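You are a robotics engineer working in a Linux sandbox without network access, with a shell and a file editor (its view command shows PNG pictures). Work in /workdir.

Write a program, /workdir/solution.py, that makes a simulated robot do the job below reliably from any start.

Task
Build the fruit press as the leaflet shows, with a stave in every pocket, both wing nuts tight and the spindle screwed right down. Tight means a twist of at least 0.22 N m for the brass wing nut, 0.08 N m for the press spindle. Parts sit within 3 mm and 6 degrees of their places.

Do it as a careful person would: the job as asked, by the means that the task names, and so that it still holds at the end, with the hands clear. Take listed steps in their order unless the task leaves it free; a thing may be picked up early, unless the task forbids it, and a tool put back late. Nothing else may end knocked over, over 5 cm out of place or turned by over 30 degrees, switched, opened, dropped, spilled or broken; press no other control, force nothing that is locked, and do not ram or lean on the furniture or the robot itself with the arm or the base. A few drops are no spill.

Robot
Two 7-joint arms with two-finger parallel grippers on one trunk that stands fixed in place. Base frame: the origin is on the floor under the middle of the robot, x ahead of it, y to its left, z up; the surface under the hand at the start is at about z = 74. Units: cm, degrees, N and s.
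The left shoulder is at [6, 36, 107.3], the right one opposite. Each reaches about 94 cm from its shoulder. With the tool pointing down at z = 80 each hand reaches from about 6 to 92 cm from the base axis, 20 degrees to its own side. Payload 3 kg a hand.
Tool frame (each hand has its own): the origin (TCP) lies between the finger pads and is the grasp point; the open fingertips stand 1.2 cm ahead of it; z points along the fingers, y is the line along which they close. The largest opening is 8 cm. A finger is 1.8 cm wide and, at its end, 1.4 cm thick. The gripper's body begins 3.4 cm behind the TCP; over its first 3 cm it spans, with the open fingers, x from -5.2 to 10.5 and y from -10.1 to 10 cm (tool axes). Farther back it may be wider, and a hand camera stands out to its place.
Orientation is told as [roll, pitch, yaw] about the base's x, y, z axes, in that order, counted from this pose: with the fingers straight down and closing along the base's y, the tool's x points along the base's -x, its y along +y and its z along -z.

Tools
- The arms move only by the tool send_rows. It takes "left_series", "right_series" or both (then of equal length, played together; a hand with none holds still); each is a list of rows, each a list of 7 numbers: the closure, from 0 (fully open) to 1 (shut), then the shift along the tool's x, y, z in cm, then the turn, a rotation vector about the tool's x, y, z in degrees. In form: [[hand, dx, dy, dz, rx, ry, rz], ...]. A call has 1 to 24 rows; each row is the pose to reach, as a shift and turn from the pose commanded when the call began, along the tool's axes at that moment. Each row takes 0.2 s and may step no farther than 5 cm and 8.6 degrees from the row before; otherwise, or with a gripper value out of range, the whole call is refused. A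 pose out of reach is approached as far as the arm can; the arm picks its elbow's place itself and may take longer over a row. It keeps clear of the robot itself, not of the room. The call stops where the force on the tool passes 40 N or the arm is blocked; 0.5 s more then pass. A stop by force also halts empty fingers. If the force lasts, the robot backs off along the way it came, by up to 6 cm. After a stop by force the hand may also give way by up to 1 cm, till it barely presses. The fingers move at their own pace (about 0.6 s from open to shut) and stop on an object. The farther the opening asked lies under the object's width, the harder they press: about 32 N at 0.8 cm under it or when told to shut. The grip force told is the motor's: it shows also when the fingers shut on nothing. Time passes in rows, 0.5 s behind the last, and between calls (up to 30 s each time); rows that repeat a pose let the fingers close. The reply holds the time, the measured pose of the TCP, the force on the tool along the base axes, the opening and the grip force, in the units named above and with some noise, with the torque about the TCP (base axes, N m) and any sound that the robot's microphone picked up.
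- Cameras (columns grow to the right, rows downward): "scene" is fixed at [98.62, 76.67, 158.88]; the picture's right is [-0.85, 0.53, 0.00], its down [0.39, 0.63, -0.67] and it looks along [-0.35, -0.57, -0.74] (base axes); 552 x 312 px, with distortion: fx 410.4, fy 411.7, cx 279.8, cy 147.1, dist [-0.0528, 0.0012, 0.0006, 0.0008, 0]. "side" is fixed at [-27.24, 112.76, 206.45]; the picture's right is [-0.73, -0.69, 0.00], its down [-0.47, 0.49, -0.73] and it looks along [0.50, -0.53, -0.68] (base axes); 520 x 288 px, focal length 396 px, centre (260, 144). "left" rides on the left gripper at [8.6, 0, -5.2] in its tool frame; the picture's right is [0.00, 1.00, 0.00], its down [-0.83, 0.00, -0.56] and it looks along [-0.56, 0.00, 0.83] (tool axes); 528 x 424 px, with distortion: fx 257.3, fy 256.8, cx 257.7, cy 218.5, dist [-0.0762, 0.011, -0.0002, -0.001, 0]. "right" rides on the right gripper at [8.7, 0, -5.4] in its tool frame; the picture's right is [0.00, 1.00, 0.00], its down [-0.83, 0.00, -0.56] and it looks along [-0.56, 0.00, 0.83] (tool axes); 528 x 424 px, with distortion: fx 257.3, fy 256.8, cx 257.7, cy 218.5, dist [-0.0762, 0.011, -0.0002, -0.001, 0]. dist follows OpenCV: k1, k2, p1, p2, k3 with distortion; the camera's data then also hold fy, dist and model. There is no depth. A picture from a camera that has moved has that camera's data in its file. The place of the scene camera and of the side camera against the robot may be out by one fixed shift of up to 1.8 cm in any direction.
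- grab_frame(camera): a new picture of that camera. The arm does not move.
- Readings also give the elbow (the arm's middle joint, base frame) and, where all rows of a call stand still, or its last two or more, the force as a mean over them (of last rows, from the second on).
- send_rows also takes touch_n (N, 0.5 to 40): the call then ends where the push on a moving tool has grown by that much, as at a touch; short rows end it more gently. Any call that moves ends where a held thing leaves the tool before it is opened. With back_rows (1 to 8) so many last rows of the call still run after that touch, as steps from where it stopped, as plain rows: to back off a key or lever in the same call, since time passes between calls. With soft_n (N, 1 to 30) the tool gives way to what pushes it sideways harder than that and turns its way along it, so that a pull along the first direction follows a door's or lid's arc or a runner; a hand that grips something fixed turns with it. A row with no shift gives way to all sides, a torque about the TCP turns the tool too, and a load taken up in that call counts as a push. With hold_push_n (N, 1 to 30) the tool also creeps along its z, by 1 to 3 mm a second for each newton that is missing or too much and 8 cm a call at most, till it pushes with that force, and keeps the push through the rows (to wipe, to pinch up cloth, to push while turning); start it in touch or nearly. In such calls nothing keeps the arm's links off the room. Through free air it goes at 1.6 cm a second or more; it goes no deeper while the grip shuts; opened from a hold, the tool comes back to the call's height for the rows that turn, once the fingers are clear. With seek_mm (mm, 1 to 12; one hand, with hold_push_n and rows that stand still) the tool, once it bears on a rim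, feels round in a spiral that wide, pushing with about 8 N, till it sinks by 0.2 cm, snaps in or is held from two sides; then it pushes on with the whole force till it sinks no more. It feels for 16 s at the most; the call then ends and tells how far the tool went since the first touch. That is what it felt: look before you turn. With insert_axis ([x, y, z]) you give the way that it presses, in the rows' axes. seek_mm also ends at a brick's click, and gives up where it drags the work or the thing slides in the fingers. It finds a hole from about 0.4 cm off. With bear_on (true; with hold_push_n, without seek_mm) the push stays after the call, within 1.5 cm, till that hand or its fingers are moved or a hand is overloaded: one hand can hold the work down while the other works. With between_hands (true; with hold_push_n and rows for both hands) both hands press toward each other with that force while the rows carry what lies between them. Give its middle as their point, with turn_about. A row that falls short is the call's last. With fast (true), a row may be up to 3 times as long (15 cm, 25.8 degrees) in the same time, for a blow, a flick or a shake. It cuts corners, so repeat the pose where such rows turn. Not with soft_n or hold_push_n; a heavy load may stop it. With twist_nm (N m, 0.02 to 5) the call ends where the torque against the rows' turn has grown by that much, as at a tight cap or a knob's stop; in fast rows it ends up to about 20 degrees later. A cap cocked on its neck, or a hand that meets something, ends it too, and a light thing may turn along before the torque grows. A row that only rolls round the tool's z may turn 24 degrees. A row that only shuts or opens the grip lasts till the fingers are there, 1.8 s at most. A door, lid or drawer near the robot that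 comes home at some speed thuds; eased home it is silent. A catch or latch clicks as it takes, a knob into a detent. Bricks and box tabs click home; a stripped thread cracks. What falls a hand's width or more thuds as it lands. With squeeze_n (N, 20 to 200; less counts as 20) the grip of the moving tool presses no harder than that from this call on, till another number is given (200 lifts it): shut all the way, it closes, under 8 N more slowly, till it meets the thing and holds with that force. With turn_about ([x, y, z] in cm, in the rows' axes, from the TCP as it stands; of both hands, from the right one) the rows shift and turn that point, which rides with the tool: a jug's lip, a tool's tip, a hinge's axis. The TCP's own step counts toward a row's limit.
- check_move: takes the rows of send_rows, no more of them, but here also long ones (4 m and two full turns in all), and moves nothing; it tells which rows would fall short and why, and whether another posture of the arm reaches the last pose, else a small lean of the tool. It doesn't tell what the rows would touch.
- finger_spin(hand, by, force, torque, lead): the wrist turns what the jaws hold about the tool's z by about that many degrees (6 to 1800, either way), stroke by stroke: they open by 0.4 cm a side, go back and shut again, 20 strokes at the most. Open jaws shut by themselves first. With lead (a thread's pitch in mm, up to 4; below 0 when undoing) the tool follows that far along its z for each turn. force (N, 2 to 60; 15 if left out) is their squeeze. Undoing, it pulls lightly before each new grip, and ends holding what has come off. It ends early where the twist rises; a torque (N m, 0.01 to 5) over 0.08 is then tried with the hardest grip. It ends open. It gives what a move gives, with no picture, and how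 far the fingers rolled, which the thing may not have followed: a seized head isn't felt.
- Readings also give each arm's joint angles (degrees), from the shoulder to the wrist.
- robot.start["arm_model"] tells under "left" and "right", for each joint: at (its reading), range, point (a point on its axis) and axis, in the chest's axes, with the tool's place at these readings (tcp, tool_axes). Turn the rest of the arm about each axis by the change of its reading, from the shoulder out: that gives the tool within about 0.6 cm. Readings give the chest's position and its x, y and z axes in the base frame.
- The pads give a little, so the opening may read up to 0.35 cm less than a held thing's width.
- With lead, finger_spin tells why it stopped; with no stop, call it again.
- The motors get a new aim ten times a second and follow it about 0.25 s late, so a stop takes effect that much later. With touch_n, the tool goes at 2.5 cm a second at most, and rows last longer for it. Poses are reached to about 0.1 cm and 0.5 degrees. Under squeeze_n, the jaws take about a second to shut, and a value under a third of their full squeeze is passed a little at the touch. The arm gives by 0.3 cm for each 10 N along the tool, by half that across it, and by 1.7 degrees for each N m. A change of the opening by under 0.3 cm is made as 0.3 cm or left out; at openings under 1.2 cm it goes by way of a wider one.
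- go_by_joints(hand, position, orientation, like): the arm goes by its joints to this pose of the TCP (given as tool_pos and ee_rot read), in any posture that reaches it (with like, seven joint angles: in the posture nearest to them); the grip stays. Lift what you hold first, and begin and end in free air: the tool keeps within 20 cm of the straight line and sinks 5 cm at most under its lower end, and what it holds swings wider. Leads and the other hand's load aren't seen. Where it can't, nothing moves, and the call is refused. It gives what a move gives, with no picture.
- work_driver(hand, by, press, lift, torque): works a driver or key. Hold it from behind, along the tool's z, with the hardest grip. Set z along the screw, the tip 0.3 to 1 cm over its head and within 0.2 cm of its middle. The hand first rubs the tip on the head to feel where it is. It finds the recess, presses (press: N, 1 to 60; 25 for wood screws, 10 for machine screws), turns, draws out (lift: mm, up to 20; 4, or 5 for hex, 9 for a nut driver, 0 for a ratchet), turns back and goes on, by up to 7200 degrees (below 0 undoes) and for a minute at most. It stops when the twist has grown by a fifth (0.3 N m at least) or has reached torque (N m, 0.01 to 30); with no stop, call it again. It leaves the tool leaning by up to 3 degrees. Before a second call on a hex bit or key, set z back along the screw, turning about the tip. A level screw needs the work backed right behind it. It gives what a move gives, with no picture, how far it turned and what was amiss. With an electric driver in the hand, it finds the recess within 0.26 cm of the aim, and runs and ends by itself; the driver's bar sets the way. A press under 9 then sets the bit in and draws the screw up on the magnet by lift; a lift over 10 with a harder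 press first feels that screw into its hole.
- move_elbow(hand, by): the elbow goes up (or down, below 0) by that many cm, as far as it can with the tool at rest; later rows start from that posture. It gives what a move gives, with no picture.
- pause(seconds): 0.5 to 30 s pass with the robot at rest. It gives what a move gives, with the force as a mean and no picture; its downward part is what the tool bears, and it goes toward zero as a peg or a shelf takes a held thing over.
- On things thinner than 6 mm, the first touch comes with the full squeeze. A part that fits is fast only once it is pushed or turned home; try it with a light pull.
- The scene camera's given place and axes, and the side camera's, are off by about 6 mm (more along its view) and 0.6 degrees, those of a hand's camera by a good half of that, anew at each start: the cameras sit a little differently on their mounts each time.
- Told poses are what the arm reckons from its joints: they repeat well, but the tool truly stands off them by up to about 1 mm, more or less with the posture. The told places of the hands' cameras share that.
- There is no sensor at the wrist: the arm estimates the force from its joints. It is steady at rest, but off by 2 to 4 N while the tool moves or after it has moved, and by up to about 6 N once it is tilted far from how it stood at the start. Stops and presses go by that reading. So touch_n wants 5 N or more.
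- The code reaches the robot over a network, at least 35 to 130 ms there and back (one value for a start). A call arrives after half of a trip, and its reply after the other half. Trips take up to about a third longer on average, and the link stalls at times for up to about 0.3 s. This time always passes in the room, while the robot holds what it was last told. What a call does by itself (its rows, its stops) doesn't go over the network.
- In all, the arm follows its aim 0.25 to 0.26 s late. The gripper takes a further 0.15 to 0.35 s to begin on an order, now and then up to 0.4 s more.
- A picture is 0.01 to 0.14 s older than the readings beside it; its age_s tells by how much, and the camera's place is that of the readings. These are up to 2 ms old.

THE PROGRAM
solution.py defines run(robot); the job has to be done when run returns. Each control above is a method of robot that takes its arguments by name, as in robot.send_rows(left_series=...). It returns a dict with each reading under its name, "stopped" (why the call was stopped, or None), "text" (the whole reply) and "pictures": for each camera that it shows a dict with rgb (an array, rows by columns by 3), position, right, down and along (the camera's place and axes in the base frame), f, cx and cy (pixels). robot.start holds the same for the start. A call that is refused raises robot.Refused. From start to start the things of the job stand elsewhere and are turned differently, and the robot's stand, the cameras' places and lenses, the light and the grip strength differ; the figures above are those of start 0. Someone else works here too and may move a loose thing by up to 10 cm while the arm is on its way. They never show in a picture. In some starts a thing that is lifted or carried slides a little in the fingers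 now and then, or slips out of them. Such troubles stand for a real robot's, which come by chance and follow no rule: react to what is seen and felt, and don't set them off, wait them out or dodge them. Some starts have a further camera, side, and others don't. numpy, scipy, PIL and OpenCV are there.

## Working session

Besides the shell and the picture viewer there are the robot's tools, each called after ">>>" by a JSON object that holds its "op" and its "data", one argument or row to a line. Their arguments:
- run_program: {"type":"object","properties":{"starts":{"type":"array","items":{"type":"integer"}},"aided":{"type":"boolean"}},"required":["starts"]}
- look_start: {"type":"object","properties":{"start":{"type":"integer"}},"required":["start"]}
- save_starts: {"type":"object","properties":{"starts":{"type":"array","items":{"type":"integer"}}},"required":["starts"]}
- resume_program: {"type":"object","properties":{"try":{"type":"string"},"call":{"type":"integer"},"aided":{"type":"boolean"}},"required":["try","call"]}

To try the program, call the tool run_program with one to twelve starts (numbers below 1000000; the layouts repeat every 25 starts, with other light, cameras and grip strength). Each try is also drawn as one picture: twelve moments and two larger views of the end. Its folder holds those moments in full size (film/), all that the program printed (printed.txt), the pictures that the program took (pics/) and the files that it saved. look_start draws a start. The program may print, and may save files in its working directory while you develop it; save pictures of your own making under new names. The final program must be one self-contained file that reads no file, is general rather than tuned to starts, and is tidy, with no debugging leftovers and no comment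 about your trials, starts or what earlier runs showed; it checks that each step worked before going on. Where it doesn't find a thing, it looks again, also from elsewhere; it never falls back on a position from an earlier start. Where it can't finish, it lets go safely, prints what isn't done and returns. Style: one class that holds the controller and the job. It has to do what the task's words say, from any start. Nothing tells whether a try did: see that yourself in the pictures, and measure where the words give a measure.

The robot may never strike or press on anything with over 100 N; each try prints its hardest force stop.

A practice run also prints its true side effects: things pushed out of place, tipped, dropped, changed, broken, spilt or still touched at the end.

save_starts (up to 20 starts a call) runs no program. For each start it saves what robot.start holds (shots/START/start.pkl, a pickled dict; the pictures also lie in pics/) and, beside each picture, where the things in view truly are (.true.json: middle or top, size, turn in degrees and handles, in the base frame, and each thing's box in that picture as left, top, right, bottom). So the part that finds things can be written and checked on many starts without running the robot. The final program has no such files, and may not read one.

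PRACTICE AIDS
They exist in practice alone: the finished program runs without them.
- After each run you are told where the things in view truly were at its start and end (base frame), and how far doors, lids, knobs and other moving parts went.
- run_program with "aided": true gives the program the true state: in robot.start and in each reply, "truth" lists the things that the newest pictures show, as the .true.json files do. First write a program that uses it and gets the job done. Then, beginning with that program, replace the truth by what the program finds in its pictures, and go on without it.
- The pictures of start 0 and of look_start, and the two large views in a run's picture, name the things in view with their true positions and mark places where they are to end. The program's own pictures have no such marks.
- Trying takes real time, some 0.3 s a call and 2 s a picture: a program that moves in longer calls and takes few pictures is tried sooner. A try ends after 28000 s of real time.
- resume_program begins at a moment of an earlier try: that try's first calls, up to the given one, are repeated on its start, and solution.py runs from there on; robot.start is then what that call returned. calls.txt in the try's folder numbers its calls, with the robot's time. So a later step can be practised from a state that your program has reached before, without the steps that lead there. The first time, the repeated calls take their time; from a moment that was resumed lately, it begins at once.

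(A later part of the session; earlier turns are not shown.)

>>> {"op": "run_program", "data": {
  "starts": [38,39,40,41,42,43,44,45,46,47,48,49],
  "aided": true
}}

```text
start 38: the program ran to its end; ended at 1817 s after 1081 calls; force stops 0; side effects: none; picture: runs/044_start38/film.png
truly, at the start (base frame, cm): press pan middle [65.4, 3.1, 81.7], turned 67.0 degrees; drain plate middle [86.2, -6.1, 75.3], turned 101.0 degrees; beech stave middle [62.0, 43.8, 79.0], turned -80.0 degrees; beech stave middle [63.0, 38.5, 79.0], turned -80.0 degrees; beech stave middle [63.9, 33.1, 79.0], turned -80.0 degrees; beech stave middle [64.9, 27.8, 79.0], turned -80.0 degrees; beech stave middle [66.9, 44.7, 79.0], turned -80.0 degrees; beech stave middle [67.9, 39.3, 79.0], turned -80.0 degrees; beech stave middle [68.8, 34.0, 79.0], turned -80.0 degrees; beech stave middle [69.8, 28.7, 79.0], turned -80.0 degrees; beech stave middle [71.9, 45.5, 79.0], turned -80.0 degrees; beech stave middle [72.8, 40.2, 79.0], turned -80.0 degrees; beech stave middle [73.8, 34.9, 79.0], turned -80.0 degrees; beech stave middle [74.7, 29.6, 79.0], turned -80.0 degrees; red hoop middle [83.4, -25.4, 74.8], turned 57.0 degrees; pressure plate middle [94.1, 38.0, 76.7], turned -101.0 degrees
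truly, at the end (base frame, cm): press pan middle [59.3, 1.7, 81.7], turned 68.0 degrees; beech stave middle [63.0, 4.1, 81.5], turned -67.0 degrees; beech stave middle [63.4, 1.5, 81.5], turned -97.0 degrees; beech stave middle [62.4, -1.0, 81.5], turned -127.0 degrees; beech stave middle [60.2, -2.7, 81.5], turned -157.0 degrees; beech stave middle [57.6, -3.1, 81.5], turned -7.0 degrees; beech stave middle [55.1, -2.1, 81.5], turned -37.0 degrees; beech stave middle [53.4, 0.1, 81.5], turned -67.0 degrees; beech stave middle [61.3, 6.3, 81.5], turned 143.0 degrees; beech stave middle [53.0, 2.7, 81.5], turned -97.0 degrees; beech stave middle [54.0, 5.3, 81.5], turned -127.0 degrees; beech stave middle [56.1, 7.0, 81.5], turned -157.0 degrees; beech stave middle [58.8, 7.3, 81.5], turned -7.0 degrees; red hoop middle [58.3, 2.2, 85.4], turned 68.0 degrees; pressure plate middle [58.2, 2.2, 82.3], turned -137.0 degrees; press crossbar middle [58.3, 2.0, 88.4], turned 68.0 degrees
Trouble: the spindle slipped out of the fingers.
Trouble: the stave 5 slipped out of the fingers.
Trouble: the stave 12 slipped out of the fingers.
Trouble: the plate slipped out of the fingers.
The press is built.

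start 39: the program ran to its end; ended at 1423 s after 840 calls; force stops 0; side effects: none; picture: runs/044_start39/film.png
truly, at the start (base frame, cm): press pan middle [83.4, 5.1, 81.7], turned -100.0 degrees; drain plate middle [82.6, 31.9, 75.3], turned 42.0 degrees; beech stave middle [59.6, 44.8, 79.0], turned -96.0 degrees; beech stave middle [59.1, 39.5, 79.0], turned -96.0 degrees; beech stave middle [58.6, 34.1, 79.0], turned -96.0 degrees; beech stave middle [58.0, 28.7, 79.0], turned -96.0 degrees; beech stave middle [64.6, 44.3, 79.0], turned -96.0 degrees; beech stave middle [64.1, 39.0, 79.0], turned -96.0 degrees; beech stave middle [63.6, 33.6, 79.0], turned -96.0 degrees; beech stave middle [63.0, 28.2, 79.0], turned -96.0 degrees; beech stave middle [69.6, 43.9, 79.0], turned -96.0 degrees; beech stave middle [69.1, 38.5, 79.0], turned -96.0 degrees; beech stave middle [68.5, 33.1, 79.0], turned -96.0 degrees; beech stave middle [68.0, 27.7, 79.0], turned -96.0 degrees; red hoop middle [83.5, -19.2, 74.8], turned 80.0 degrees; pressure plate middle [90.0, 46.7, 76.7], turned -56.0 degrees
truly, at the end (base frame, cm): press pan middle [65.4, 4.4, 81.7], turned -55.0 degrees; drain plate middle [66.5, 5.0, 78.3], turned 2.0 degrees; beech stave middle [68.3, 0.2, 81.5], turned -160.0 degrees; beech stave middle [65.6, 0.0, 81.5], turned -10.0 degrees; beech stave middle [63.1, 1.1, 81.5], turned -40.0 degrees; beech stave middle [61.5, 3.3, 81.5], turned -70.0 degrees; beech stave middle [61.3, 6.1, 81.5], turned -100.0 degrees; beech stave middle [62.4, 8.5, 81.5], turned -130.0 degrees; beech stave middle [64.6, 10.1, 81.5], turned 20.0 degrees; beech stave middle [67.3, 10.3, 81.5], turned -10.0 degrees; beech stave middle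 [69.8, 9.2, 81.5], turned -40.0 degrees; beech stave middle [71.4, 6.9, 81.5], turned -70.0 degrees; beech stave middle [71.6, 4.2, 81.5], turned -100.0 degrees; beech stave middle [70.5, 1.8, 81.5], turned -130.0 degrees; red hoop middle [66.5, 5.1, 85.4], turned 125.0 degrees; pressure plate middle [66.4, 5.2, 82.3], turned -111.0 degrees
The press is built.

start 40: the program ran to its end; ended at 1286 s after 802 calls; force stops 0; side effects: none; picture: runs/044_start40/film.png
truly, at the start (base frame, cm): press pan middle [67.3, 8.0, 81.7], turned -19.0 degrees; drain plate middle [81.1, 27.9, 75.3], turned 109.0 degrees; beech stave middle [55.2, 43.4, 79.0], turned -80.0 degrees; beech stave middle [56.2, 38.1, 79.0], turned -80.0 degrees; beech stave middle [57.1, 32.8, 79.0], turned -80.0 degrees; beech stave middle [58.1, 27.5, 79.0], turned -80.0 degrees; beech stave middle [60.1, 44.3, 79.0], turned -80.0 degrees; beech stave middle [61.1, 39.0, 79.0], turned -80.0 degrees; beech stave middle [62.1, 33.7, 79.0], turned -80.0 degrees; beech stave middle [63.0, 28.4, 79.0], turned -80.0 degrees; beech stave middle [65.1, 45.2, 79.0], turned -80.0 degrees; beech stave middle [66.0, 39.9, 79.0], turned -80.0 degrees; beech stave middle [67.0, 34.6, 79.0], turned -80.0 degrees; beech stave middle [67.9, 29.3, 79.0], turned -80.0 degrees; red hoop middle [82.6, -26.5, 74.8], turned 100.0 degrees; pressure plate middle [82.3, 43.4, 76.7], turned -51.0 degrees
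truly, at the end (base frame, cm): press pan middle [63.2, 7.2, 81.7], turned -44.0 degrees; drain plate middle [64.0, 8.0, 78.3], turned 66.0 degrees; beech stave middle [66.7, 3.6, 81.5], turned -149.0 degrees; beech stave middle [64.1, 2.9, 81.5], turned 1.0 degrees; beech stave middle [61.4, 3.5, 81.5], turned -29.0 degrees; beech stave middle [59.5, 5.4, 81.5], turned -59.0 degrees; beech stave middle [58.8, 8.0, 81.5], turned -89.0 degrees; beech stave middle [59.5, 10.6, 81.5], turned -119.0 degrees; beech stave middle [61.3, 12.6, 81.5], turned -149.0 degrees; beech stave middle [63.9, 13.3, 81.5], turned 1.0 degrees; beech stave middle [66.6, 12.7, 81.5], turned -29.0 degrees; beech stave middle [68.5, 10.8, 81.5], turned -59.0 degrees; beech stave middle [69.3, 8.2, 81.5], turned -89.0 degrees; beech stave middle [68.6, 5.6, 81.5], turned -119.0 degrees; red hoop middle [64.1, 8.1, 85.4], turned 136.0 degrees; pressure plate middle [64.1, 8.1, 82.3], turned -96.0 degrees
Trouble: the second nut slipped out of the fingers.
The press is built.

start 41: the program ran to its end; ended at 1402 s after 823 calls; force stops 0; side effects: none; picture: runs/044_start41/film.png
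truly, at the start (base frame, cm): press pan middle [63.9, -3.8, 81.7], turned 122.0 degrees; drain plate middle [85.9, 3.7, 75.3], turned -42.0 degrees; beech stave middle [62.4, 35.1, 79.0], turned -89.0 degrees; beech stave middle [62.5, 29.7, 79.0], turned -89.0 degrees; beech stave middle [62.6, 24.3, 79.0], turned -89.0 degrees; beech stave middle [62.7, 18.9, 79.0], turned -89.0 degrees; beech stave middle [67.4, 35.2, 79.0], turned -89.0 degrees; beech stave middle [67.5, 29.8, 79.0], turned -89.0 degrees; beech stave middle [67.6, 24.4, 79.0], turned -89.0 degrees; beech stave middle [67.7, 19.0, 79.0], turned -89.0 degrees; beech stave middle [72.4, 35.3, 79.0], turned -89.0 degrees; beech stave middle [72.5, 29.9, 79.0], turned -89.0 degrees; beech stave middle [72.6, 24.5, 79.0], turned -89.0 degrees; beech stave middle [72.7, 19.1, 79.0], turned -89.0 degrees; red hoop middle [79.5, -32.9, 74.8], turned -79.0 degrees; pressure plate middle [85.2, 28.1, 76.7], turned 49.0 degrees
truly, at the end (base frame, cm): press pan middle [63.9, -3.8, 81.7], turned 122.0 degrees; drain plate middle [62.9, -4.4, 78.3], turned -116.0 degrees; beech stave middle [61.4, 0.6, 81.5], turned -163.0 degrees; beech stave middle [64.1, 0.7, 81.5], turned -13.0 degrees; beech stave middle [66.4, -0.6, 81.5], turned -43.0 degrees; beech stave middle [67.9, -2.9, 81.5], turned -73.0 degrees; beech stave middle [68.0, -5.6, 81.5], turned -103.0 degrees; beech stave middle [66.7, -8.0, 81.5], turned -133.0 degrees; beech stave middle [64.4, -9.4, 81.5], turned -163.0 degrees; beech stave middle [61.7, -9.5, 81.5], turned -13.0 degrees; beech stave middle [59.3, -8.2, 81.5], turned -43.0 degrees; beech stave middle [57.9, -6.0, 81.5], turned -73.0 degrees; beech stave middle [57.7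, -3.2, 81.5], turned -103.0 degrees; beech stave middle [59.1, -0.8, 81.5], turned -134.0 degrees; red hoop middle [62.9, -4.4, 85.4], turned 123.0 degrees; pressure plate middle [62.8, -4.5, 82.3], turned 12.0 degrees
Trouble: the plate is not where it was seen.
Trouble: the first nut slipped out of the fingers.
Trouble: the first nut slipped out of the fingers.
Trouble: the first nut slipped out of the fingers.
Trouble: the second nut slipped out of the fingers.
The press is built.

start 42: the program ran to its end; ended at 1427 s after 843 calls; force stops 0; side effects: none; picture: runs/044_start42/film.png
truly, at the start (base frame, cm): press pan middle [74.6, 12.9, 81.7], turned 172.0 degrees; drain plate middle [83.5, 32.6, 75.3], turned 130.0 degrees; beech stave middle [54.6, 49.1, 79.0], turned -94.0 degrees; beech stave middle [54.2, 43.7, 79.0], turned -94.0 degrees; beech stave middle [53.8, 38.3, 79.0], turned -94.0 degrees; beech stave middle [53.3, 32.9, 79.0], turned -94.0 degrees; beech stave middle [59.6, 48.7, 79.0], turned -94.0 degrees; beech stave middle [59.2, 43.3, 79.0], turned -94.0 degrees; beech stave middle [58.7, 37.9, 79.0], turned -94.0 degrees; beech stave middle [58.3, 32.6, 79.0], turned -94.0 degrees; beech stave middle [64.6, 48.3, 79.0], turned -94.0 degrees; beech stave middle [64.2, 42.9, 79.0], turned -94.0 degrees; beech stave middle [63.7, 37.5, 79.0], turned -94.0 degrees; beech stave middle [63.3, 32.2, 79.0], turned -94.0 degrees; red hoop middle [74.9, -14.6, 74.8], turned -53.0 degrees; pressure plate middle [80.9, 46.5, 76.7], turned -76.0 degrees
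truly, at the end (base frame, cm): press pan middle [66.7, 9.3, 81.7], turned 131.0 degrees; drain plate middle [65.9, 8.5, 78.3], turned 81.0 degrees; beech stave middle [63.5, 13.3, 81.5], turned -154.0 degrees; beech stave middle [66.2, 13.8, 81.5], turned -4.0 degrees; beech stave middle [68.7, 12.9, 81.5], turned -34.0 degrees; beech stave middle [70.5, 10.8, 81.5], turned -64.0 degrees; beech stave middle [71.0, 8.2, 81.5], turned -94.0 degrees; beech stave middle [70.2, 5.6, 81.5], turned -124.0 degrees; beech stave middle [68.1, 3.9, 81.5], turned -154.0 degrees; beech stave middle [65.4, 3.3, 81.5], turned -4.0 degrees; beech stave middle [62.9, 4.2, 81.5], turned -34.0 degrees; beech stave middle [61.1, 6.3, 81.5], turned -63.0 degrees; beech stave middle [60.6, 8.9, 81.5], turned -94.0 degrees; beech stave middle [61.5, 11.5, 81.5], turned -124.0 degrees; red hoop middle [65.8, 8.6, 85.4], turned 131.0 degrees; pressure plate middle [65.8, 8.5, 82.3], turned -139.0 degrees
Trouble: the beam slipped out of the fingers.
Trouble: the beam slipped out of the fingers.
The press is built.

start 43: the program ran to its end; ended at 1204 s after 740 calls; force stops 0; side effects: press spindle on the floor; picture: runs/044_start43/film.png
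truly, at the start (base frame, cm): press pan middle [68.0, -4.0, 81.7], turned 67.0 degrees; drain plate middle [83.8, 18.5, 75.3], turned 91.0 degrees; beech stave middle [59.5, 37.6, 79.0], turned -84.0 degrees; beech stave middle [60.0, 32.2, 79.0], turned -84.0 degrees; beech stave middle [60.6, 26.8, 79.0], turned -84.0 degrees; beech stave middle [61.1, 21.5, 79.0], turned -84.0 degrees; beech stave middle [64.4, 38.1, 79.0], turned -84.0 degrees; beech stave middle [65.0, 32.7, 79.0], turned -84.0 degrees; beech stave middle [65.6, 27.3, 79.0], turned -84.0 degrees; beech stave middle [66.1, 22.0, 79.0], turned -84.0 degrees; beech stave middle [69.4, 38.6, 79.0], turned -84.0 degrees; beech stave middle [70.0, 33.2, 79.0], turned -84.0 degrees; beech stave middle [70.5, 27.9, 79.0], turned -84.0 degrees; beech stave middle [71.1, 22.5, 79.0], turned -84.0 degrees; red hoop middle [84.7, -30.1, 74.8], turned -172.0 degrees; pressure plate middle [88.4, 36.0, 76.7], turned -3.0 degrees
truly, at the end (base frame, cm): press pan middle [65.6, -0.1, 81.7], turned 91.0 degrees; beech stave middle [65.7, 5.0, 81.5], turned -15.0 degrees; beech stave middle [68.0, 3.7, 81.5], turned -44.0 degrees; beech stave middle [69.4, 1.3, 81.5], turned -74.0 degrees; beech stave middle [69.5, -1.4, 81.5], turned -104.0 degrees; beech stave middle [68.2, -3.8, 81.5], turned -134.0 degrees; beech stave middle [65.8, -5.1, 81.5], turned -164.0 degrees; beech stave middle [63.1, -5.2, 81.5], turned -14.0 degrees; beech stave middle [60.7, -3.9, 81.5], turned -45.0 degrees; beech stave middle [59.3, -1.5, 81.5], turned -75.0 degrees; beech stave middle [59.3, 1.2, 81.5], turned -105.0 degrees; beech stave middle [60.6, 3.6, 81.5], turned -135.0 degrees; beech stave middle [62.9,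 4.9, 81.5], turned 16.0 degrees; red hoop middle [64.4, -0.1, 85.4], turned 91.0 degrees; pressure plate middle [64.3, -0.1, 82.3], turned -32.0 degrees; press crossbar middle [64.5, -0.1, 88.4], turned 91.0 degrees
Trouble: the spindle slipped out of the fingers.
Trouble: the beam slipped out of the fingers.
Trouble: the first nut is not where it was seen.
Trouble: the first nut slipped out of the fingers.
Trouble: the spindle is boxed in.
Trouble: the spindle is boxed in.
Trouble: the spindle is boxed in.
Trouble: the spindle is boxed in.
Trouble: the spindle is boxed in.
Trouble: the spindle is boxed in.
Trouble: the spindle is boxed in.
Trouble: the spindle is boxed in.
Trouble: the spindle is boxed in.
Not done: spindle.

start 44: the program ran to its end; ended at 1377 s after 788 calls; force stops 0; side effects: none; picture: runs/044_start44/film.png
truly, at the start (base frame, cm): press pan middle [77.2, 8.5, 81.7], turned 1.0 degrees; drain plate middle [79.1, 26.4, 75.3], turned 113.0 degrees; beech stave middle [55.1, 40.0, 79.0], turned -94.0 degrees; beech stave middle [54.7, 34.7, 79.0], turned -94.0 degrees; beech stave middle [54.3, 29.3, 79.0], turned -94.0 degrees; beech stave middle [53.9, 23.9, 79.0], turned -94.0 degrees; beech stave middle [60.0, 39.7, 79.0], turned -94.0 degrees; beech stave middle [59.7, 34.3, 79.0], turned -94.0 degrees; beech stave middle [59.3, 28.9, 79.0], turned -94.0 degrees; beech stave middle [58.9, 23.5, 79.0], turned -94.0 degrees; beech stave middle [65.0, 39.3, 79.0], turned -94.0 degrees; beech stave middle [64.6, 33.9, 79.0], turned -94.0 degrees; beech stave middle [64.3, 28.6, 79.0], turned -94.0 degrees; beech stave middle [63.9, 23.2, 79.0], turned -94.0 degrees; red hoop middle [90.8, -29.4, 74.8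], turned 92.0 degrees; pressure plate middle [74.1, 45.1, 76.7], turned 99.0 degrees
truly, at the end (base frame, cm): press pan middle [63.7, 3.4, 81.7], turned -45.0 degrees; drain plate middle [64.6, 4.3, 78.3], turned 84.0 degrees; beech stave middle [67.2, -0.2, 81.5], turned -150.0 degrees; beech stave middle [64.6, -0.9, 81.5], turned 0.0 degrees; beech stave middle [62.0, -0.3, 81.5], turned -30.0 degrees; beech stave middle [60.1, 1.6, 81.5], turned -59.0 degrees; beech stave middle [59.3, 4.2, 81.5], turned -89.0 degrees; beech stave middle [60.0, 6.9, 81.5], turned -119.0 degrees; beech stave middle [61.9, 8.8, 81.5], turned -149.0 degrees; beech stave middle [64.5, 9.5, 81.5], turned 1.0 degrees; beech stave middle [67.2, 8.8, 81.5], turned -30.0 degrees; beech stave middle [69.1, 6.9, 81.5], turned -60.0 degrees; beech stave middle [69.8, 4.3, 81.5], turned -90.0 degrees; beech stave middle [69.1, 1.7, 81.5], turned -120.0 degrees; red hoop middle [64.6, 4.4, 85.4], turned 136.0 degrees; pressure plate middle [64.6, 4.3, 82.3], turned 39.0 degrees
The press is built.

start 45: the program ran to its end; ended at 1557 s after 973 calls; force stops 0; side effects: none; picture: runs/044_start45/film.png
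truly, at the start (base frame, cm): press pan middle [68.8, 6.7, 81.7], turned 63.0 degrees; drain plate middle [90.0, 14.7, 75.3], turned 16.0 degrees; beech stave middle [59.8, 44.6, 79.0], turned -90.0 degrees; beech stave middle [59.8, 39.2, 79.0], turned -90.0 degrees; beech stave middle [59.8, 33.8, 79.0], turned -90.0 degrees; beech stave middle [59.7, 28.4, 79.0], turned -90.0 degrees; beech stave middle [64.8, 44.6, 79.0], turned -90.0 degrees; beech stave middle [64.8, 39.2, 79.0], turned -90.0 degrees; beech stave middle [64.8, 33.8, 79.0], turned -90.0 degrees; beech stave middle [64.7, 28.4, 79.0], turned -90.0 degrees; beech stave middle [69.8, 44.6, 79.0], turned -90.0 degrees; beech stave middle [69.8, 39.2, 79.0], turned -90.0 degrees; beech stave middle [69.8, 33.8, 79.0], turned -90.0 degrees; beech stave middle [69.7, 28.4, 79.0], turned -90.0 degrees; red hoop middle [83.3, -19.8, 74.8], turned -109.0 degrees; pressure plate middle [92.0, 30.5, 76.7], turned -50.0 degrees
truly, at the end (base frame, cm): press pan middle [66.2, 6.0, 81.7], turned 110.0 degrees; drain plate middle [65.1, 5.5, 78.3], turned -40.0 degrees; beech stave middle [67.3, 10.3, 81.5], turned -25.0 degrees; beech stave middle [69.4, 8.6, 81.5], turned -55.0 degrees; beech stave middle [70.3, 6.1, 81.5], turned -85.0 degrees; beech stave middle [69.9, 3.4, 81.5], turned -115.0 degrees; beech stave middle [68.1, 1.3, 81.5], turned -144.0 degrees; beech stave middle [65.5, 0.4, 81.5], turned 5.0 degrees; beech stave middle [62.9, 0.8, 81.5], turned -24.0 degrees; beech stave middle [64.6, 10.8, 81.5], turned -175.0 degrees; beech stave middle [60.8, 2.6, 81.5], turned -55.0 degrees; beech stave middle [59.9, 5.1, 81.5], turned -85.0 degrees; beech stave middle [60.3, 7.8, 81.5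], turned -114.0 degrees; beech stave middle [62.1, 9.9, 81.5], turned -145.0 degrees; red hoop middle [65.1, 5.6, 85.4], turned -69.0 degrees; pressure plate middle [65.1, 5.6, 82.3], turned -105.0 degrees
Trouble: the spindle slipped out of the fingers.
Trouble: the spindle is not where it was seen.
Trouble: the stave 5 slipped out of the fingers.
Trouble: the hoop slipped out of the fingers.
The press is built.

start 46: the program ran to its end; ended at 1282 s after 731 calls; force stops 0; side effects: none; picture: runs/044_start46/film.png
truly, at the start (base frame, cm): press pan middle [76.1, -4.4, 81.7], turned -127.0 degrees; drain plate middle [79.0, 21.5, 75.3], turned -173.0 degrees; beech stave middle [58.2, 33.6, 79.0], turned -83.0 degrees; beech stave middle [58.9, 28.3, 79.0], turned -83.0 degrees; beech stave middle [59.5, 22.9, 79.0], turned -83.0 degrees; beech stave middle [60.2, 17.5, 79.0], turned -83.0 degrees; beech stave middle [63.2, 34.2, 79.0], turned -83.0 degrees; beech stave middle [63.9, 28.9, 79.0], turned -83.0 degrees; beech stave middle [64.5, 23.5, 79.0], turned -83.0 degrees; beech stave middle [65.2, 18.1, 79.0], turned -83.0 degrees; beech stave middle [68.2, 34.8, 79.0], turned -83.0 degrees; beech stave middle [68.8, 29.5, 79.0], turned -83.0 degrees; beech stave middle [69.5, 24.1, 79.0], turned -83.0 degrees; beech stave middle [70.1, 18.7, 79.0], turned -83.0 degrees; red hoop middle [84.2, -33.7, 74.8], turned -109.0 degrees; pressure plate middle [81.9, 32.7, 76.7], turned 91.0 degrees
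truly, at the end (base frame, cm): press pan middle [61.3, -3.7, 81.7], turned -118.0 degrees; drain plate middle [62.4, -4.4, 78.3], turned -112.0 degrees; beech stave middle [58.8, -8.1, 81.5], turned -43.0 degrees; beech stave middle [57.3, -5.7, 81.5], turned -74.0 degrees; beech stave middle [57.2, -3.1, 81.5], turned -103.0 degrees; beech stave middle [58.5, -0.7, 81.5], turned -133.0 degrees; beech stave middle [60.8, 0.8, 81.5], turned 17.0 degrees; beech stave middle [63.5, 0.8, 81.5], turned -13.0 degrees; beech stave middle [65.9, -0.5, 81.5], turned -43.0 degrees; beech stave middle [67.4, -2.7, 81.5], turned -73.0 degrees; beech stave middle [67.4, -5.5, 81.5], turned -103.0 degrees; beech stave middle [66.1, -7.9, 81.5], turned -133.0 degrees; beech stave middle [63.8, -9.3, 81.5], turned -164.0 degrees; beech stave middle [61.1, -9.4, 81.5], turned -13.0 degrees; red hoop middle [62.4, -4.2, 85.4], turned -118.0 degrees; pressure plate middle [62.4, -4.3, 82.3], turned 62.0 degrees
The press is built.

start 47: the program ran to its end; ended at 1398 s after 843 calls; force stops 1, the hardest at 40 N; side effects: none; picture: runs/044_start47/film.png
truly, at the start (base frame, cm): press pan middle [65.1, 16.5, 81.7], turned 5.0 degrees; drain plate middle [85.5, 21.5, 75.3], turned 15.0 degrees; beech stave middle [51.5, 52.9, 79.0], turned -90.0 degrees; beech stave middle [51.5, 47.5, 79.0], turned -90.0 degrees; beech stave middle [51.5, 42.1, 79.0], turned -90.0 degrees; beech stave middle [51.5, 36.7, 79.0], turned -90.0 degrees; beech stave middle [56.5, 52.9, 79.0], turned -90.0 degrees; beech stave middle [56.5, 47.5, 79.0], turned -90.0 degrees; beech stave middle [56.5, 42.1, 79.0], turned -90.0 degrees; beech stave middle [56.5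, 36.7, 79.0], turned -90.0 degrees; beech stave middle [61.5, 52.9, 79.0], turned -90.0 degrees; beech stave middle [61.5, 47.5, 79.0], turned -90.0 degrees; beech stave middle [61.5, 42.1, 79.0], turned -90.0 degrees; beech stave middle [61.5, 36.7, 79.0], turned -90.0 degrees; red hoop middle [74.8, -12.9, 74.8], turned 169.0 degrees; pressure plate middle [82.0, 35.9, 76.7], turned 29.0 degrees
truly, at the end (base frame, cm): press pan middle [57.7, 13.1, 81.7], turned -51.0 degrees; drain plate middle [58.7, 13.9, 78.3], turned -51.0 degrees; beech stave middle [60.8, 9.1, 81.5], turned -156.0 degrees; beech stave middle [58.1, 8.7, 81.5], turned -6.0 degrees; beech stave middle [55.6, 9.6, 81.5], turned -35.0 degrees; beech stave middle [53.9, 11.7, 81.5], turned -66.0 degrees; beech stave middle [53.4, 14.5, 81.5], turned -96.0 degrees; beech stave middle [54.4, 17.0, 81.5], turned -126.0 degrees; beech stave middle [56.5, 18.7, 81.5], turned 24.0 degrees; beech stave middle [59.2, 19.1, 81.5], turned -6.0 degrees; beech stave middle [61.8, 18.1, 81.5], turned -36.0 degrees; beech stave middle [63.4, 16.0, 81.5], turned -66.0 degrees; beech stave middle [63.9, 13.4, 81.5], turned -96.0 degrees; beech stave middle [62.9, 10.8, 81.5], turned -126.0 degrees; red hoop middle [58.7, 14.0, 85.4], turned -51.0 degrees; pressure plate middle [58.7, 13.9, 82.3], turned -21.0 degrees
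Trouble: the drain is not seen in its place.
Trouble: the fingers missed the plate.
The press is built.

start 48: the program ran to its end; ended at 1430 s after 838 calls; force stops 0; side effects: none; picture: runs/044_start48/film.png
truly, at the start (base frame, cm): press pan middle [70.7, 3.3, 81.7], turned 115.0 degrees; drain plate middle [50.9, 7.4, 75.3], turned -99.0 degrees; beech stave middle [50.5, 43.2, 79.0], turned -76.0 degrees; beech stave middle [51.8, 37.9, 79.0], turned -76.0 degrees; beech stave middle [53.1, 32.7, 79.0], turned -76.0 degrees; beech stave middle [54.4, 27.4, 79.0], turned -76.0 degrees; beech stave middle [55.3, 44.4, 79.0], turned -76.0 degrees; beech stave middle [56.6, 39.1, 79.0], turned -76.0 degrees; beech stave middle [58.0, 33.9, 79.0], turned -76.0 degrees; beech stave middle [59.3, 28.7, 79.0], turned -76.0 degrees; beech stave middle [60.2, 45.6, 79.0], turned -76.0 degrees; beech stave middle [61.5, 40.4, 79.0], turned -76.0 degrees; beech stave middle [62.8, 35.1, 79.0], turned -76.0 degrees; beech stave middle [64.1, 29.9, 79.0], turned -76.0 degrees; red hoop middle [73.8, -27.2, 74.8], turned -58.0 degrees; pressure plate middle [80.9, 33.1, 76.7], turned 68.0 degrees
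truly, at the end (base frame, cm): press pan middle [67.8, 1.6, 81.7], turned 112.0 degrees; drain plate middle [66.7, 1.1, 78.3], turned -93.0 degrees; beech stave middle [66.0, 6.3, 81.5], turned 7.0 degrees; beech stave middle [68.7, 5.9, 81.5], turned -23.0 degrees; beech stave middle [70.8, 4.3, 81.5], turned -53.0 degrees; beech stave middle [71.9, 1.8, 81.5], turned -83.0 degrees; beech stave middle [71.5, -0.9, 81.5], turned -113.0 degrees; beech stave middle [69.8, -3.1, 81.5], turned -143.0 degrees; beech stave middle [67.3, -4.1, 81.5], turned 7.0 degrees; beech stave middle [64.7, -3.7, 81.5], turned -23.0 degrees; beech stave middle [62.5, -2.1, 81.5], turned -53.0 degrees; beech stave middle [61.4, 0.4, 81.5], turned -83.0 degrees; beech stave middle [61.8, 3.2, 81.5], turned -113.0 degrees; beech stave middle [63.5, 5.3, 81.5], turned -143.0 degrees; red hoop middle [66.7, 1.1, 85.4], turned 112.0 degrees; pressure plate middle [66.7, 1.0, 82.3], turned 1.0 degrees
The press is built.

start 49: the program ran to its end; ended at 1379 s after 852 calls; force stops 0; side effects: none; picture: runs/044_start49/film.png
truly, at the start (base frame, cm): press pan middle [78.9, 5.6, 81.7], turned 119.0 degrees; drain plate middle [79.5, 34.1, 75.3], turned -22.0 degrees; beech stave middle [58.1, 43.0, 79.0], turned -83.0 degrees; beech stave middle [58.7, 37.6, 79.0], turned -83.0 degrees; beech stave middle [59.4, 32.3, 79.0], turned -83.0 degrees; beech stave middle [60.1, 26.9, 79.0], turned -83.0 degrees; beech stave middle [63.0, 43.6, 79.0], turned -83.0 degrees; beech stave middle [63.7, 38.2, 79.0], turned -83.0 degrees; beech stave middle [64.4, 32.9, 79.0], turned -83.0 degrees; beech stave middle [65.0, 27.5, 79.0], turned -83.0 degrees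; beech stave middle [68.0, 44.2, 79.0], turned -83.0 degrees; beech stave middle [68.6, 38.9, 79.0], turned -83.0 degrees; beech stave middle [69.3, 33.5, 79.0], turned -83.0 degrees; beech stave middle [70.0, 28.1, 79.0], turned -83.0 degrees; red hoop middle [86.9, -20.7, 74.8], turned -87.0 degrees; pressure plate middle [83.0, 48.8, 76.7], turned 80.0 degrees
truly, at the end (base frame, cm): press pan middle [67.2, 4.4, 81.7], turned 119.0 degrees; drain plate middle [66.2, 3.8, 78.3], turned 37.0 degrees; beech stave middle [64.8, 9.0, 81.5], turned 14.0 degrees; beech stave middle [67.6, 8.9, 81.5], turned -16.0 degrees; beech stave middle [69.9, 7.5, 81.5], turned -46.0 degrees; beech stave middle [71.2, 5.1, 81.5], turned -76.0 degrees; beech stave middle [71.2, 2.4, 81.5], turned -106.0 degrees; beech stave middle [69.8, 0.1, 81.5], turned -136.0 degrees; beech stave middle [67.4, -1.3, 81.5], turned -165.0 degrees; beech stave middle [64.7, -1.2, 81.5], turned -16.0 degrees; beech stave middle [62.4, 0.2, 81.5], turned -45.0 degrees; beech stave middle [61.0, 2.6, 81.5], turned -75.0 degrees; beech stave middle [61.1, 5.3, 81.5], turned -106.0 degrees; beech stave middle [62.5, 7.6, 81.5], turned -135.0 degrees; red hoop middle [66.2, 3.8, 85.4], turned -61.0 degrees; pressure plate middle [66.1, 3.8, 82.3], turned 20.0 degrees
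Trouble: the pan is not where it was seen.
Trouble: the pan is not where it was seen.
The press is built.
```

```bash
cd /workdir; grep -v "fit share" runs/044_start43/log.txt | grep -n -E "=====|Trouble|took|!!|DRAG|hold" | cut -c1-230 | awk 'NR<=22'; echo ...; grep -v "fit share" runs/044_start43/log.txt | sed -n '/===== fasten (.spindle/,$p' | cut -c1-230 | head -30
```

```text
1:===== survey () c 0 t 0.0 v 0
3:===== prepare_pan () c 30 t 46.8 v 9
10:===== lay_out () c 119 t 203.4 v 33
13:  took spindle cost 1.5 at [  51.82  -29.41   75.19 -256.94   90.  ] c128 t217.4 r [ 56.07 -28.44  78.15  13.     0.22] F[-0.6, -0.3, -2.1] M[0.09, -0.05, -0.07] gap 2.31
14:      !! 129 send_rows ['heard: thud', 'stopped in row 3 (right hand): the held thing left the tool; the commanded pose is now the measured one']
15:Trouble: the spindle slipped out of the fingers.
23:===== fit_part ('drain',) c 165 t 269.8 v 45
26:  took drain cost 2.8 at [83.82 18.48 74.    0.    0.  ] c175 t289.1 l [ 83.8   18.47  78.59 -44.96  12.1 ] F[-0.7, 2.2, -1.6] M[-0.27, 0.09, -0.16] gap 3.54
27:    hold [0.47 0.03 2.05] [ -5.22  12.36 -44.92]
33:===== fit_part ('stave 1',) c 186 t 303.7 v 48
36:  took stave 1 cost 2.8 at [  71.1    22.5    74.5  -264.22    0.  ] c195 t316.0 l [ 71.11  22.54  85.66 -84.2    0.1 ] F[-0.2, -1.5, 0.6] M[0.2, 0.02, -0.38] gap 0.85
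37:    hold [-0.02 -0.01  8.69] [  -0.23    0.43 -179.85]
43:===== fit_part ('stave 2',) c 205 t 331.8 v 51
46:  took stave 2 cost 3.3 at [  70.55   27.92   74.5  -264.08    0.  ] c215 t346.0 l [ 70.52  27.95  85.63 -84.1    0.1 ] F[0.9, 1.6, -0.1] M[-0.02, 0.09, -0.1] gap 0.85
47:    hold [-0.04  0.03  8.69] [ -0.05   0.22 179.93]
53:===== fit_part ('stave 3',) c 225 t 360.1 v 54
56:  took stave 3 cost 3.3 at [  69.99   33.24   74.5  -264.21    0.  ] c234 t372.9 l [ 69.98  33.2   85.61 -84.2    0.41] F[-0.8, 2.9, -1.4] M[-0.27, 0.19, -0.2] gap 0.85
57:    hold [0.08 0.03 8.74] [  0.68   0.07 179.84]
63:===== fit_part ('stave 4',) c 244 t 386.8 v 57
66:  took stave 4 cost 3.2 at [  69.44   38.67   74.5  -264.09    0.  ] c253 t399.0 l [ 69.41  38.67  85.74 -84.1    0.  ] F[0.9, 1.1, -0.7] M[0.04, 0.11, -0.28] gap 0.85
67:    hold [-0.11  0.07  8.67] [ -0.65   0.6  179.98]
73:===== fit_part ('stave 5',) c 263 t 413.4 v 60
...
===== fasten ('spindle',) c 739 t 1191.8 v 110
  DRAG spindle at [  99.41  -20.7    75.19 -176.77   90.  ] NONE
Trouble: the spindle is boxed in.
  DRAG spindle at [  99.41  -20.7    75.19 -176.77   90.  ] NONE
Trouble: the spindle is boxed in.
  DRAG spindle at [  99.41  -20.7    75.19 -176.77   90.  ] NONE
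Trouble: the spindle is boxed in.
  DRAG spindle at [  99.41  -20.7    75.19 -176.77   90.  ] NONE
Trouble: the spindle is boxed in.
  DRAG spindle at [  99.41  -20.7    75.19 -176.77   90.  ] NONE
Trouble: the spindle is boxed in.
  DRAG spindle at [  99.41  -20.7    75.19 -176.77   90.  ] NONE
Trouble: the spindle is boxed in.
  DRAG spindle at [  99.41  -20.7    75.19 -176.77   90.  ] NONE
Trouble: the spindle is boxed in.
  DRAG spindle at [  99.41  -20.7    75.19 -176.77   90.  ] NONE
Trouble: the spindle is boxed in.
  DRAG spindle at [  99.41  -20.7    75.19 -176.77   90.  ] NONE
Trouble: the spindle is boxed in.
== STATE fastenspindle after call 739
===== withdraw () c 739 t 1191.8 v 110
== STATE withdraw after call 740
Not done: spindle.
```

View /workdir/runs/044_start43/film.png

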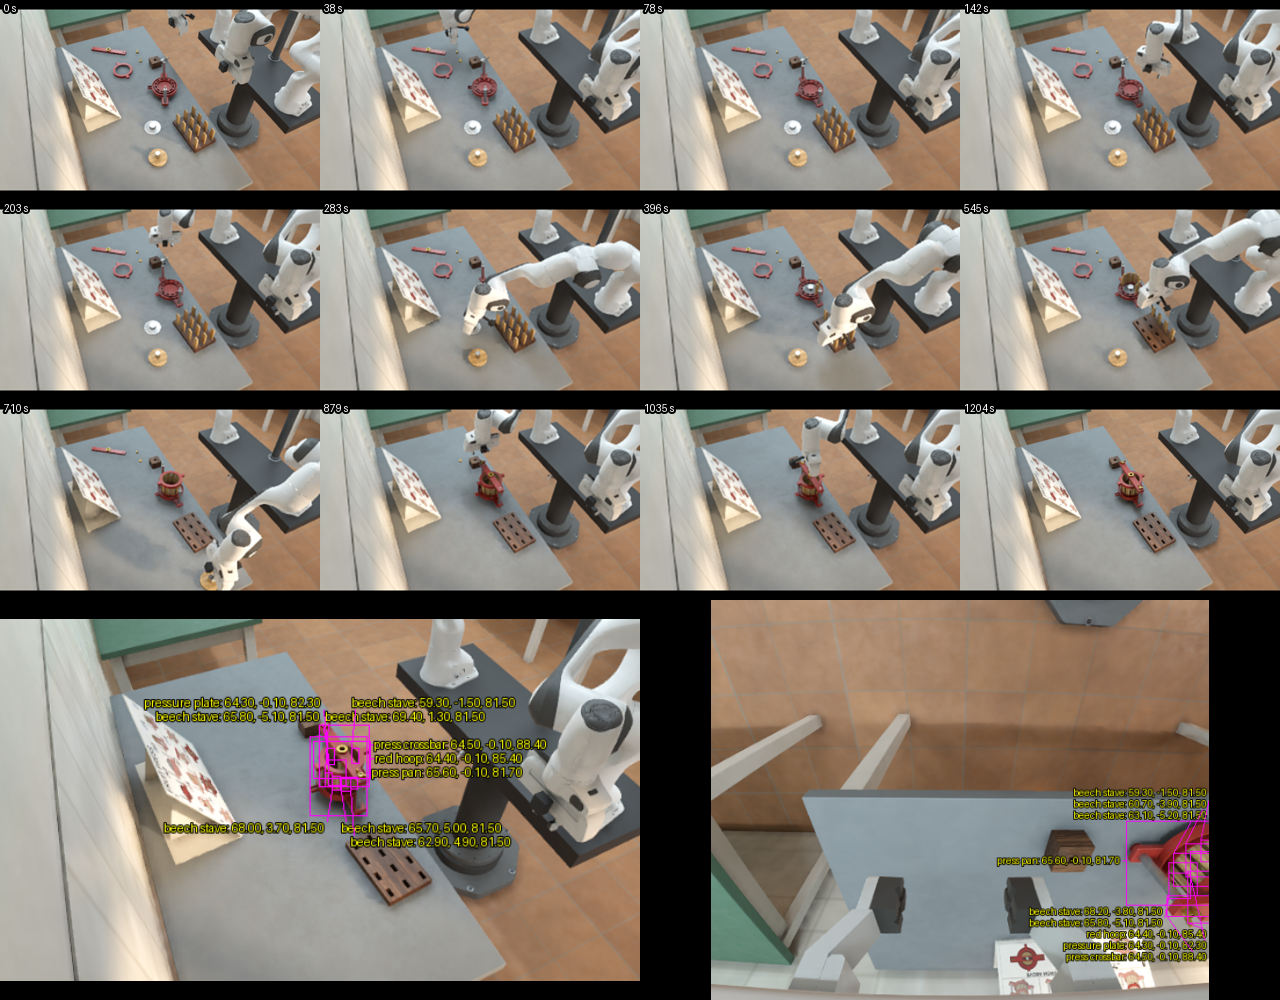

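```bash
cd /workdir; cat dev/off.py | head -60; cat tmp/u3.py; grep -v "fit share" runs/044_start43/log.txt | sed -n '10,23p' | cut -c1-200; for s in 47 49 45; do echo "--- $s"; grep -v "fit share" runs/044_start$s/log.txt | grep -B7 -A3 -E "Trouble: the (drain|fingers|pan|spindle is)|force on the tool" | cut -c1-210; done
```

```text
# offline helpers
import glob,pickle,json,sys,time
import os
_src=''.join(open(_f).read() for _f in sorted(glob.glob('/workdir/src/[0-9]*.py'))); _fn=f'/workdir/tmp/all.py'; open(_fn,'w').write(_src); exec(compile(_src,_fn,'exec'))
np.set_printoptions(precision=3,suppress=True,linewidth=170)
def toolof(r,h): return frame(r[h+'_tool_pos'],Rotation.from_euler('xyz',r[h+'_ee_rot'],degrees=True).as_matrix()@TOOL_DOWN)
def lenses(): return {h:SimpleNamespace(mount=np.zeros(6),table_hue=np.zeros(2)) for h in ('left','right')}
def loadv(f,ls=None):
    f=sorted(glob.glob(f))[0]; d=pickle.load(open(f,'rb')); h='left' if '_left' in f else 'right'
    if ls is None:
        l=SimpleNamespace(mount=d['mount'],table_hue=d['hue'])
    else: l=ls[h]
    l.place=d['place'] if 'place' in d else transform(inverse(toolof(d['read'],h)),d['pic']['position'])
    v=make_view(d['pic'],l,toolof(d['read'],h),d['read'][h+'_finger_gap']); v.hand=h; v.d=d; return v
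def tile(ims,cols,out):
    H=max(i.shape[0] for i in ims); W=max(i.shape[1] for i in ims)
    ims=[cv2.copyMakeBorder(i,0,H-i.shape[0],0,W-i.shape[1],0) for i in ims]
    while len(ims)%cols: ims.append(np.zeros_like(ims[0]))
    cv2.imwrite(out,np.vstack([np.hstack(ims[k:k+cols]) for k in range(0,len(ims),cols)]))
def draw(v,shape,pose,sc=3,pad=25,hidden=None):
    im=cv2.resize(v.rgb[:,:,::-1].astype(np.uint8),None,fx=sc,fy=sc,interpolation=cv2.INTER_CUBIC); U=[]; eye=camera_pose(v)[:3,3]
    for E,ch in shape(transform(inverse(pose),eye)):
        P=transform(pose,E[:,:3]); px=project(v,P); ok=in_sight(v,px)
        if hidden: ok&=~hidden(P,eye)
        uv=(px+0.5)*sc-0.5; U.append(uv[ok])
        for u,o in zip(uv,ok): cv2.circle(im,(int(round(u[0])),int(round(u[1]))),1,(0,255,0) if o else (255,0,0),-1)
    U=np.vstack(U)
    if not len(U): return im[:50,:50]
    lo=np.maximum(U.min(0)-pad,0).astype(int); hi=(U.max(0)+pad).astype(int)
    return im[lo[1]:hi[1],lo[0]:hi[0]]
def xyz(p): return np.r_[p[:3,3],yaw_of(p),lean_of(p)].round(2)
exec(open('/workdir/dev/off.py').read())
# plan view of the last state of runs
ims=[]
for r in sys.argv[1:]:
    f=sorted(glob.glob(f'runs/{r}/v*.pkl'))[-1]; d=pickle.load(open(f,'rb')); T=d['things']
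    im=np.full((450,520,3),255,np.uint8); c=T['pan'].pose[:2,3]
    for n,t in sorted(T.items(),key=lambda it:it[1].kind=='stave'):
        P=transform(t.pose,SOLIDS[t.kind]); P=P[np.argsort(P[:,2])]
        u=(260-(P[:,1]-c[1]-(5 if len(sys.argv)>3 else -12))*8).astype(int); w=(225-(P[:,0]-c[0])*8).astype(int); ok=(u>=0)&(u<520)&(w>=0)&(w<450)
        h=((P[:,2]-74)/16*255).clip(0,255)
        col=np.c_[h,180-h*.7,255-h] if t.carrier or t.kind not in('stave','spindle') else np.tile((0,0,0),(len(h),1))
        im[w[ok],u[ok]]=col[ok]
        if t.kind in('stave','spindle') and not t.carrier: print(r,n,xyz(t.pose@upright(z=4.5)),t.lost)
    y=int(225-(d['front']-c[0])*8); cv2.line(im,(0,y),(520,y),(0,0,0)); cv2.putText(im,r,(5,20),0,.6,(0,0,0)); ims.append(im)
tile(ims,3,'tmp/a.png')
===== lay_out () c 119 t 203.4 v 33
    lower left 0.01 err [-0.05  0.02] [ 0.24 -0.15 -0.06] c125 t214.0 r [ 56.06 -28.4   75.64  13.     0.28] F[0.8, 0.2, 0.5] M[0.02, 0.07, 0.03] gap 3.77
    grip 2.31
  took spindle cost 1.5 at [  51.82  -29.41   75.19 -256.94   90.  ] c128 t217.4 r [ 56.07 -28.44  78.15  13.     0.22] F[-0.6, -0.3, -2.1] M[0.09, -0.05, -0.07] gap 2.31
      !! 129 send_rows ['heard: thud', 'stopped in row 3 (right hand): the held thing left the tool; the commanded pose is now the measured one']
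Trouble: the spindle slipped out of the fingers.
    shown_at spindle 0.00 colour 0.10
    shown_at spindle 0.00 colour 0.10
    shown_at spindle 0.00 colour 0.03
    shown_at spindle 0.00 colour 0.06
    shown_at spindle 0.00 colour 0.07
    shown_at spindle 0.00 colour 0.08
== STATE lay_out after call 165
===== fit_part ('drain',) c 165 t 269.8 v 45
--- 47
== STATE survey after call 30
===== prepare_pan () c 30 t 46.7 v 9
    pan True [  64.61   17.59   74.   -174.93    0.  ]
    lower left 0.06 err [-0.03  0.01] [-0.01  0.14  0.03] c40 t63.4 l [ 64.58  17.6   78.71 -39.9    0.14] F[-0.7, -1.9, -0.2] M[0.06, -0.05, -0.03] gap 3.19
    pan True [  58.93   13.83   74.   -217.02    0.  ]
    pan True [  58.78   14.32   74.   -217.07    0.  ]
    lower left 0.00 err [-0.    0.04] [-0.21  0.07 -0.13] c63 t104.5 l [ 58.78  14.36  78.65 -82.2    0.22] F[1.3, -1.1, -0.4] M[0.09, 0.1, 0.03] gap 3.19
      !! 66 send_rows ['stopped in row 4 (left hand): the force on the tool passed its limit at 40 N (the readings are from after the stop); the commanded pose is now the measured one']
    pan True [  58.83   13.88   74.   -219.9     0.  ]
    pan True [  58.7    14.38   74.   -219.89    0.  ]
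    lower left -0.03 err [-0.01  0.  ] [ 0.01 -0.1  -0.01] c84 t140.3 l [ 58.69  14.38  78.62 -84.9    0.1 ] F[0.0, -0.3, -1.4] M[-0.05, 0.0, 0.12] gap 3.22
--
    lower left -0.01 err [0.04 0.02] [ 0.14 -0.24  0.04] c214 t353.8 l [ 85.54  21.55  76.09 -14.96  12.2 ] F[0.9, 0.2, 0.3] M[-0.1, 0.05, 0.08] gap 5.57
    grip 3.53
  took drain cost 3.0 at [85.5  21.53 74.    0.    0.  ] c217 t357.8 l [ 85.54  21.58  78.56 -14.9   11.8 ] F[1.0, 0.8, -1.3] M[-0.15, 0.12, 0.03] gap 3.53
    hold [ 0.48 -0.01  2.14] [ -1.38  11.66 -14.38]
    pan True [  58.63   13.96   74.   -230.99    0.  ]
    lower left 0.29 err [ 0.04 -0.02] [-0.24 -0.34 -0.1 ] c223 t367.6 l [ 58.68  13.9   79.19 -80.52  12.01] F[1.6, -0.9, 0.2] M[0.0, 0.15, 0.04] gap 3.53 stop
    shown_at drain 0.00 colour 0.58
Trouble: the drain is not seen in its place.
    shown_at drain 0.96 colour 0.78
    shown_at drain 0.97 colour 0.77
    shown_at drain 0.98 colour 0.78
--
    lower left 0.33 err [ 0.05 -0.04] [ 0.39 -0.25  0.34] c512 t769.2 r [  52.72    9.05   86.06 -140.9     0.5 ] F[-0.5, 2.0, 0.5] M[-0.31, -0.01, -0.07] gap 1.96 stop
    shown_at hoop 0.68 colour 0.93
== STATE fit_parthoop after call 516
The hoop is in place.
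===== fit_part ('plate',) c 516 t 772.6 v 91
    lower left -0.07 err [-0.06 -0.05] [-0.07  0.07  0.3 ] c526 t793.1 l [ 81.94  35.85  78.83 -44.7    0.1 ] F[0.3, 0.1, -0.1] M[0.04, -0.08, 0.1] gap 4.84
    grip 0.0
Trouble: the fingers missed the plate.
    lower left -0.06 err [0.   0.01] [ 0.14 -0.   -0.1 ] c545 t819.9 l [ 82.89  43.61  78.84 -45.1    0.14] F[0.1, -1.1, 0.3] M[0.01, 0.08, 0.04] gap 4.79
    grip 2.32
  took plate cost 2.2 at [82.89 43.6  74.    0.    0.  ] c548 t823.9 l [ 82.94  43.52  81.41 -45.2    0.2 ] F[0.6, -0.9, -1.6] M[0.03, 0.17, -0.02] gap 2.32
--- 49
===== survey () c 0 t 0.0 v 0
== STATE survey after call 30
===== prepare_pan () c 30 t 46.1 v 9
    pan False [ 76.5   5.5  74.  -64.    0. ]
Trouble: the pan is not where it was seen.
    pan True [ 77.87   5.38  74.   -60.79   0.  ]
    pan True [ 78.17   4.82  74.   -60.71   0.  ]
    lower left -0.08 err [-0.01  0.05] [-0.25 -0.14 -0.19] c51 t83.7 l [  78.16    4.87   78.57 -105.9     0.28] F[0.2, 3.6, -0.5] M[-0.52, 0.21, 0.13] gap 3.26
--
The stave 10 is in place.
===== fit_part ('stave 11',) c 395 t 579.8 v 75
    lower left -0.01 err [ 0.03 -0.  ] [-0.3  -0.04 -0.13] c401 t588.6 l [ 58.78  37.73  83.19 -83.1    0.3 ] F[0.0, 1.5, -0.1] M[-0.37, 0.07, 0.03] gap 3.44
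    grip 0.85
  took stave 11 cost 1.8 at [  58.75   37.73   74.5  -262.97    0.  ] c404 t591.8 l [ 58.76  37.76  85.75 -83.     0.3 ] F[-0.7, 3.4, -2.0] M[-0.53, 0.21, -0.05] gap 0.85
    hold [-0.05  0.    8.68] [  0.04  -0.34 179.6 ]
    pan False [ 66.19   3.94  74.   -60.58   0.  ]
Trouble: the pan is not where it was seen.
    pan False [  81.25  -11.31   74.   -212.      0.  ]
    pan False [ 62.25   2.94  74.   -40.     0.  ]
    pan False [  59.25    5.69   74.   -152.      0.  ]
--- 45
Trouble: the spindle slipped out of the fingers.
    shown_at spindle 0.00 colour 0.06
    shown_at spindle 0.00 colour 0.05
    shown_at spindle 0.00 colour 0.05
    shown_at spindle 0.00 colour 0.05
    shown_at spindle 0.00 colour 0.03
    shown_at spindle 0.00 colour 0.05
Trouble: the spindle is not where it was seen.
    shown_at spindle 0.00 colour 0.06
    shown_at spindle 0.00 colour 0.05
    shown_at spindle 0.00 colour 0.04
```

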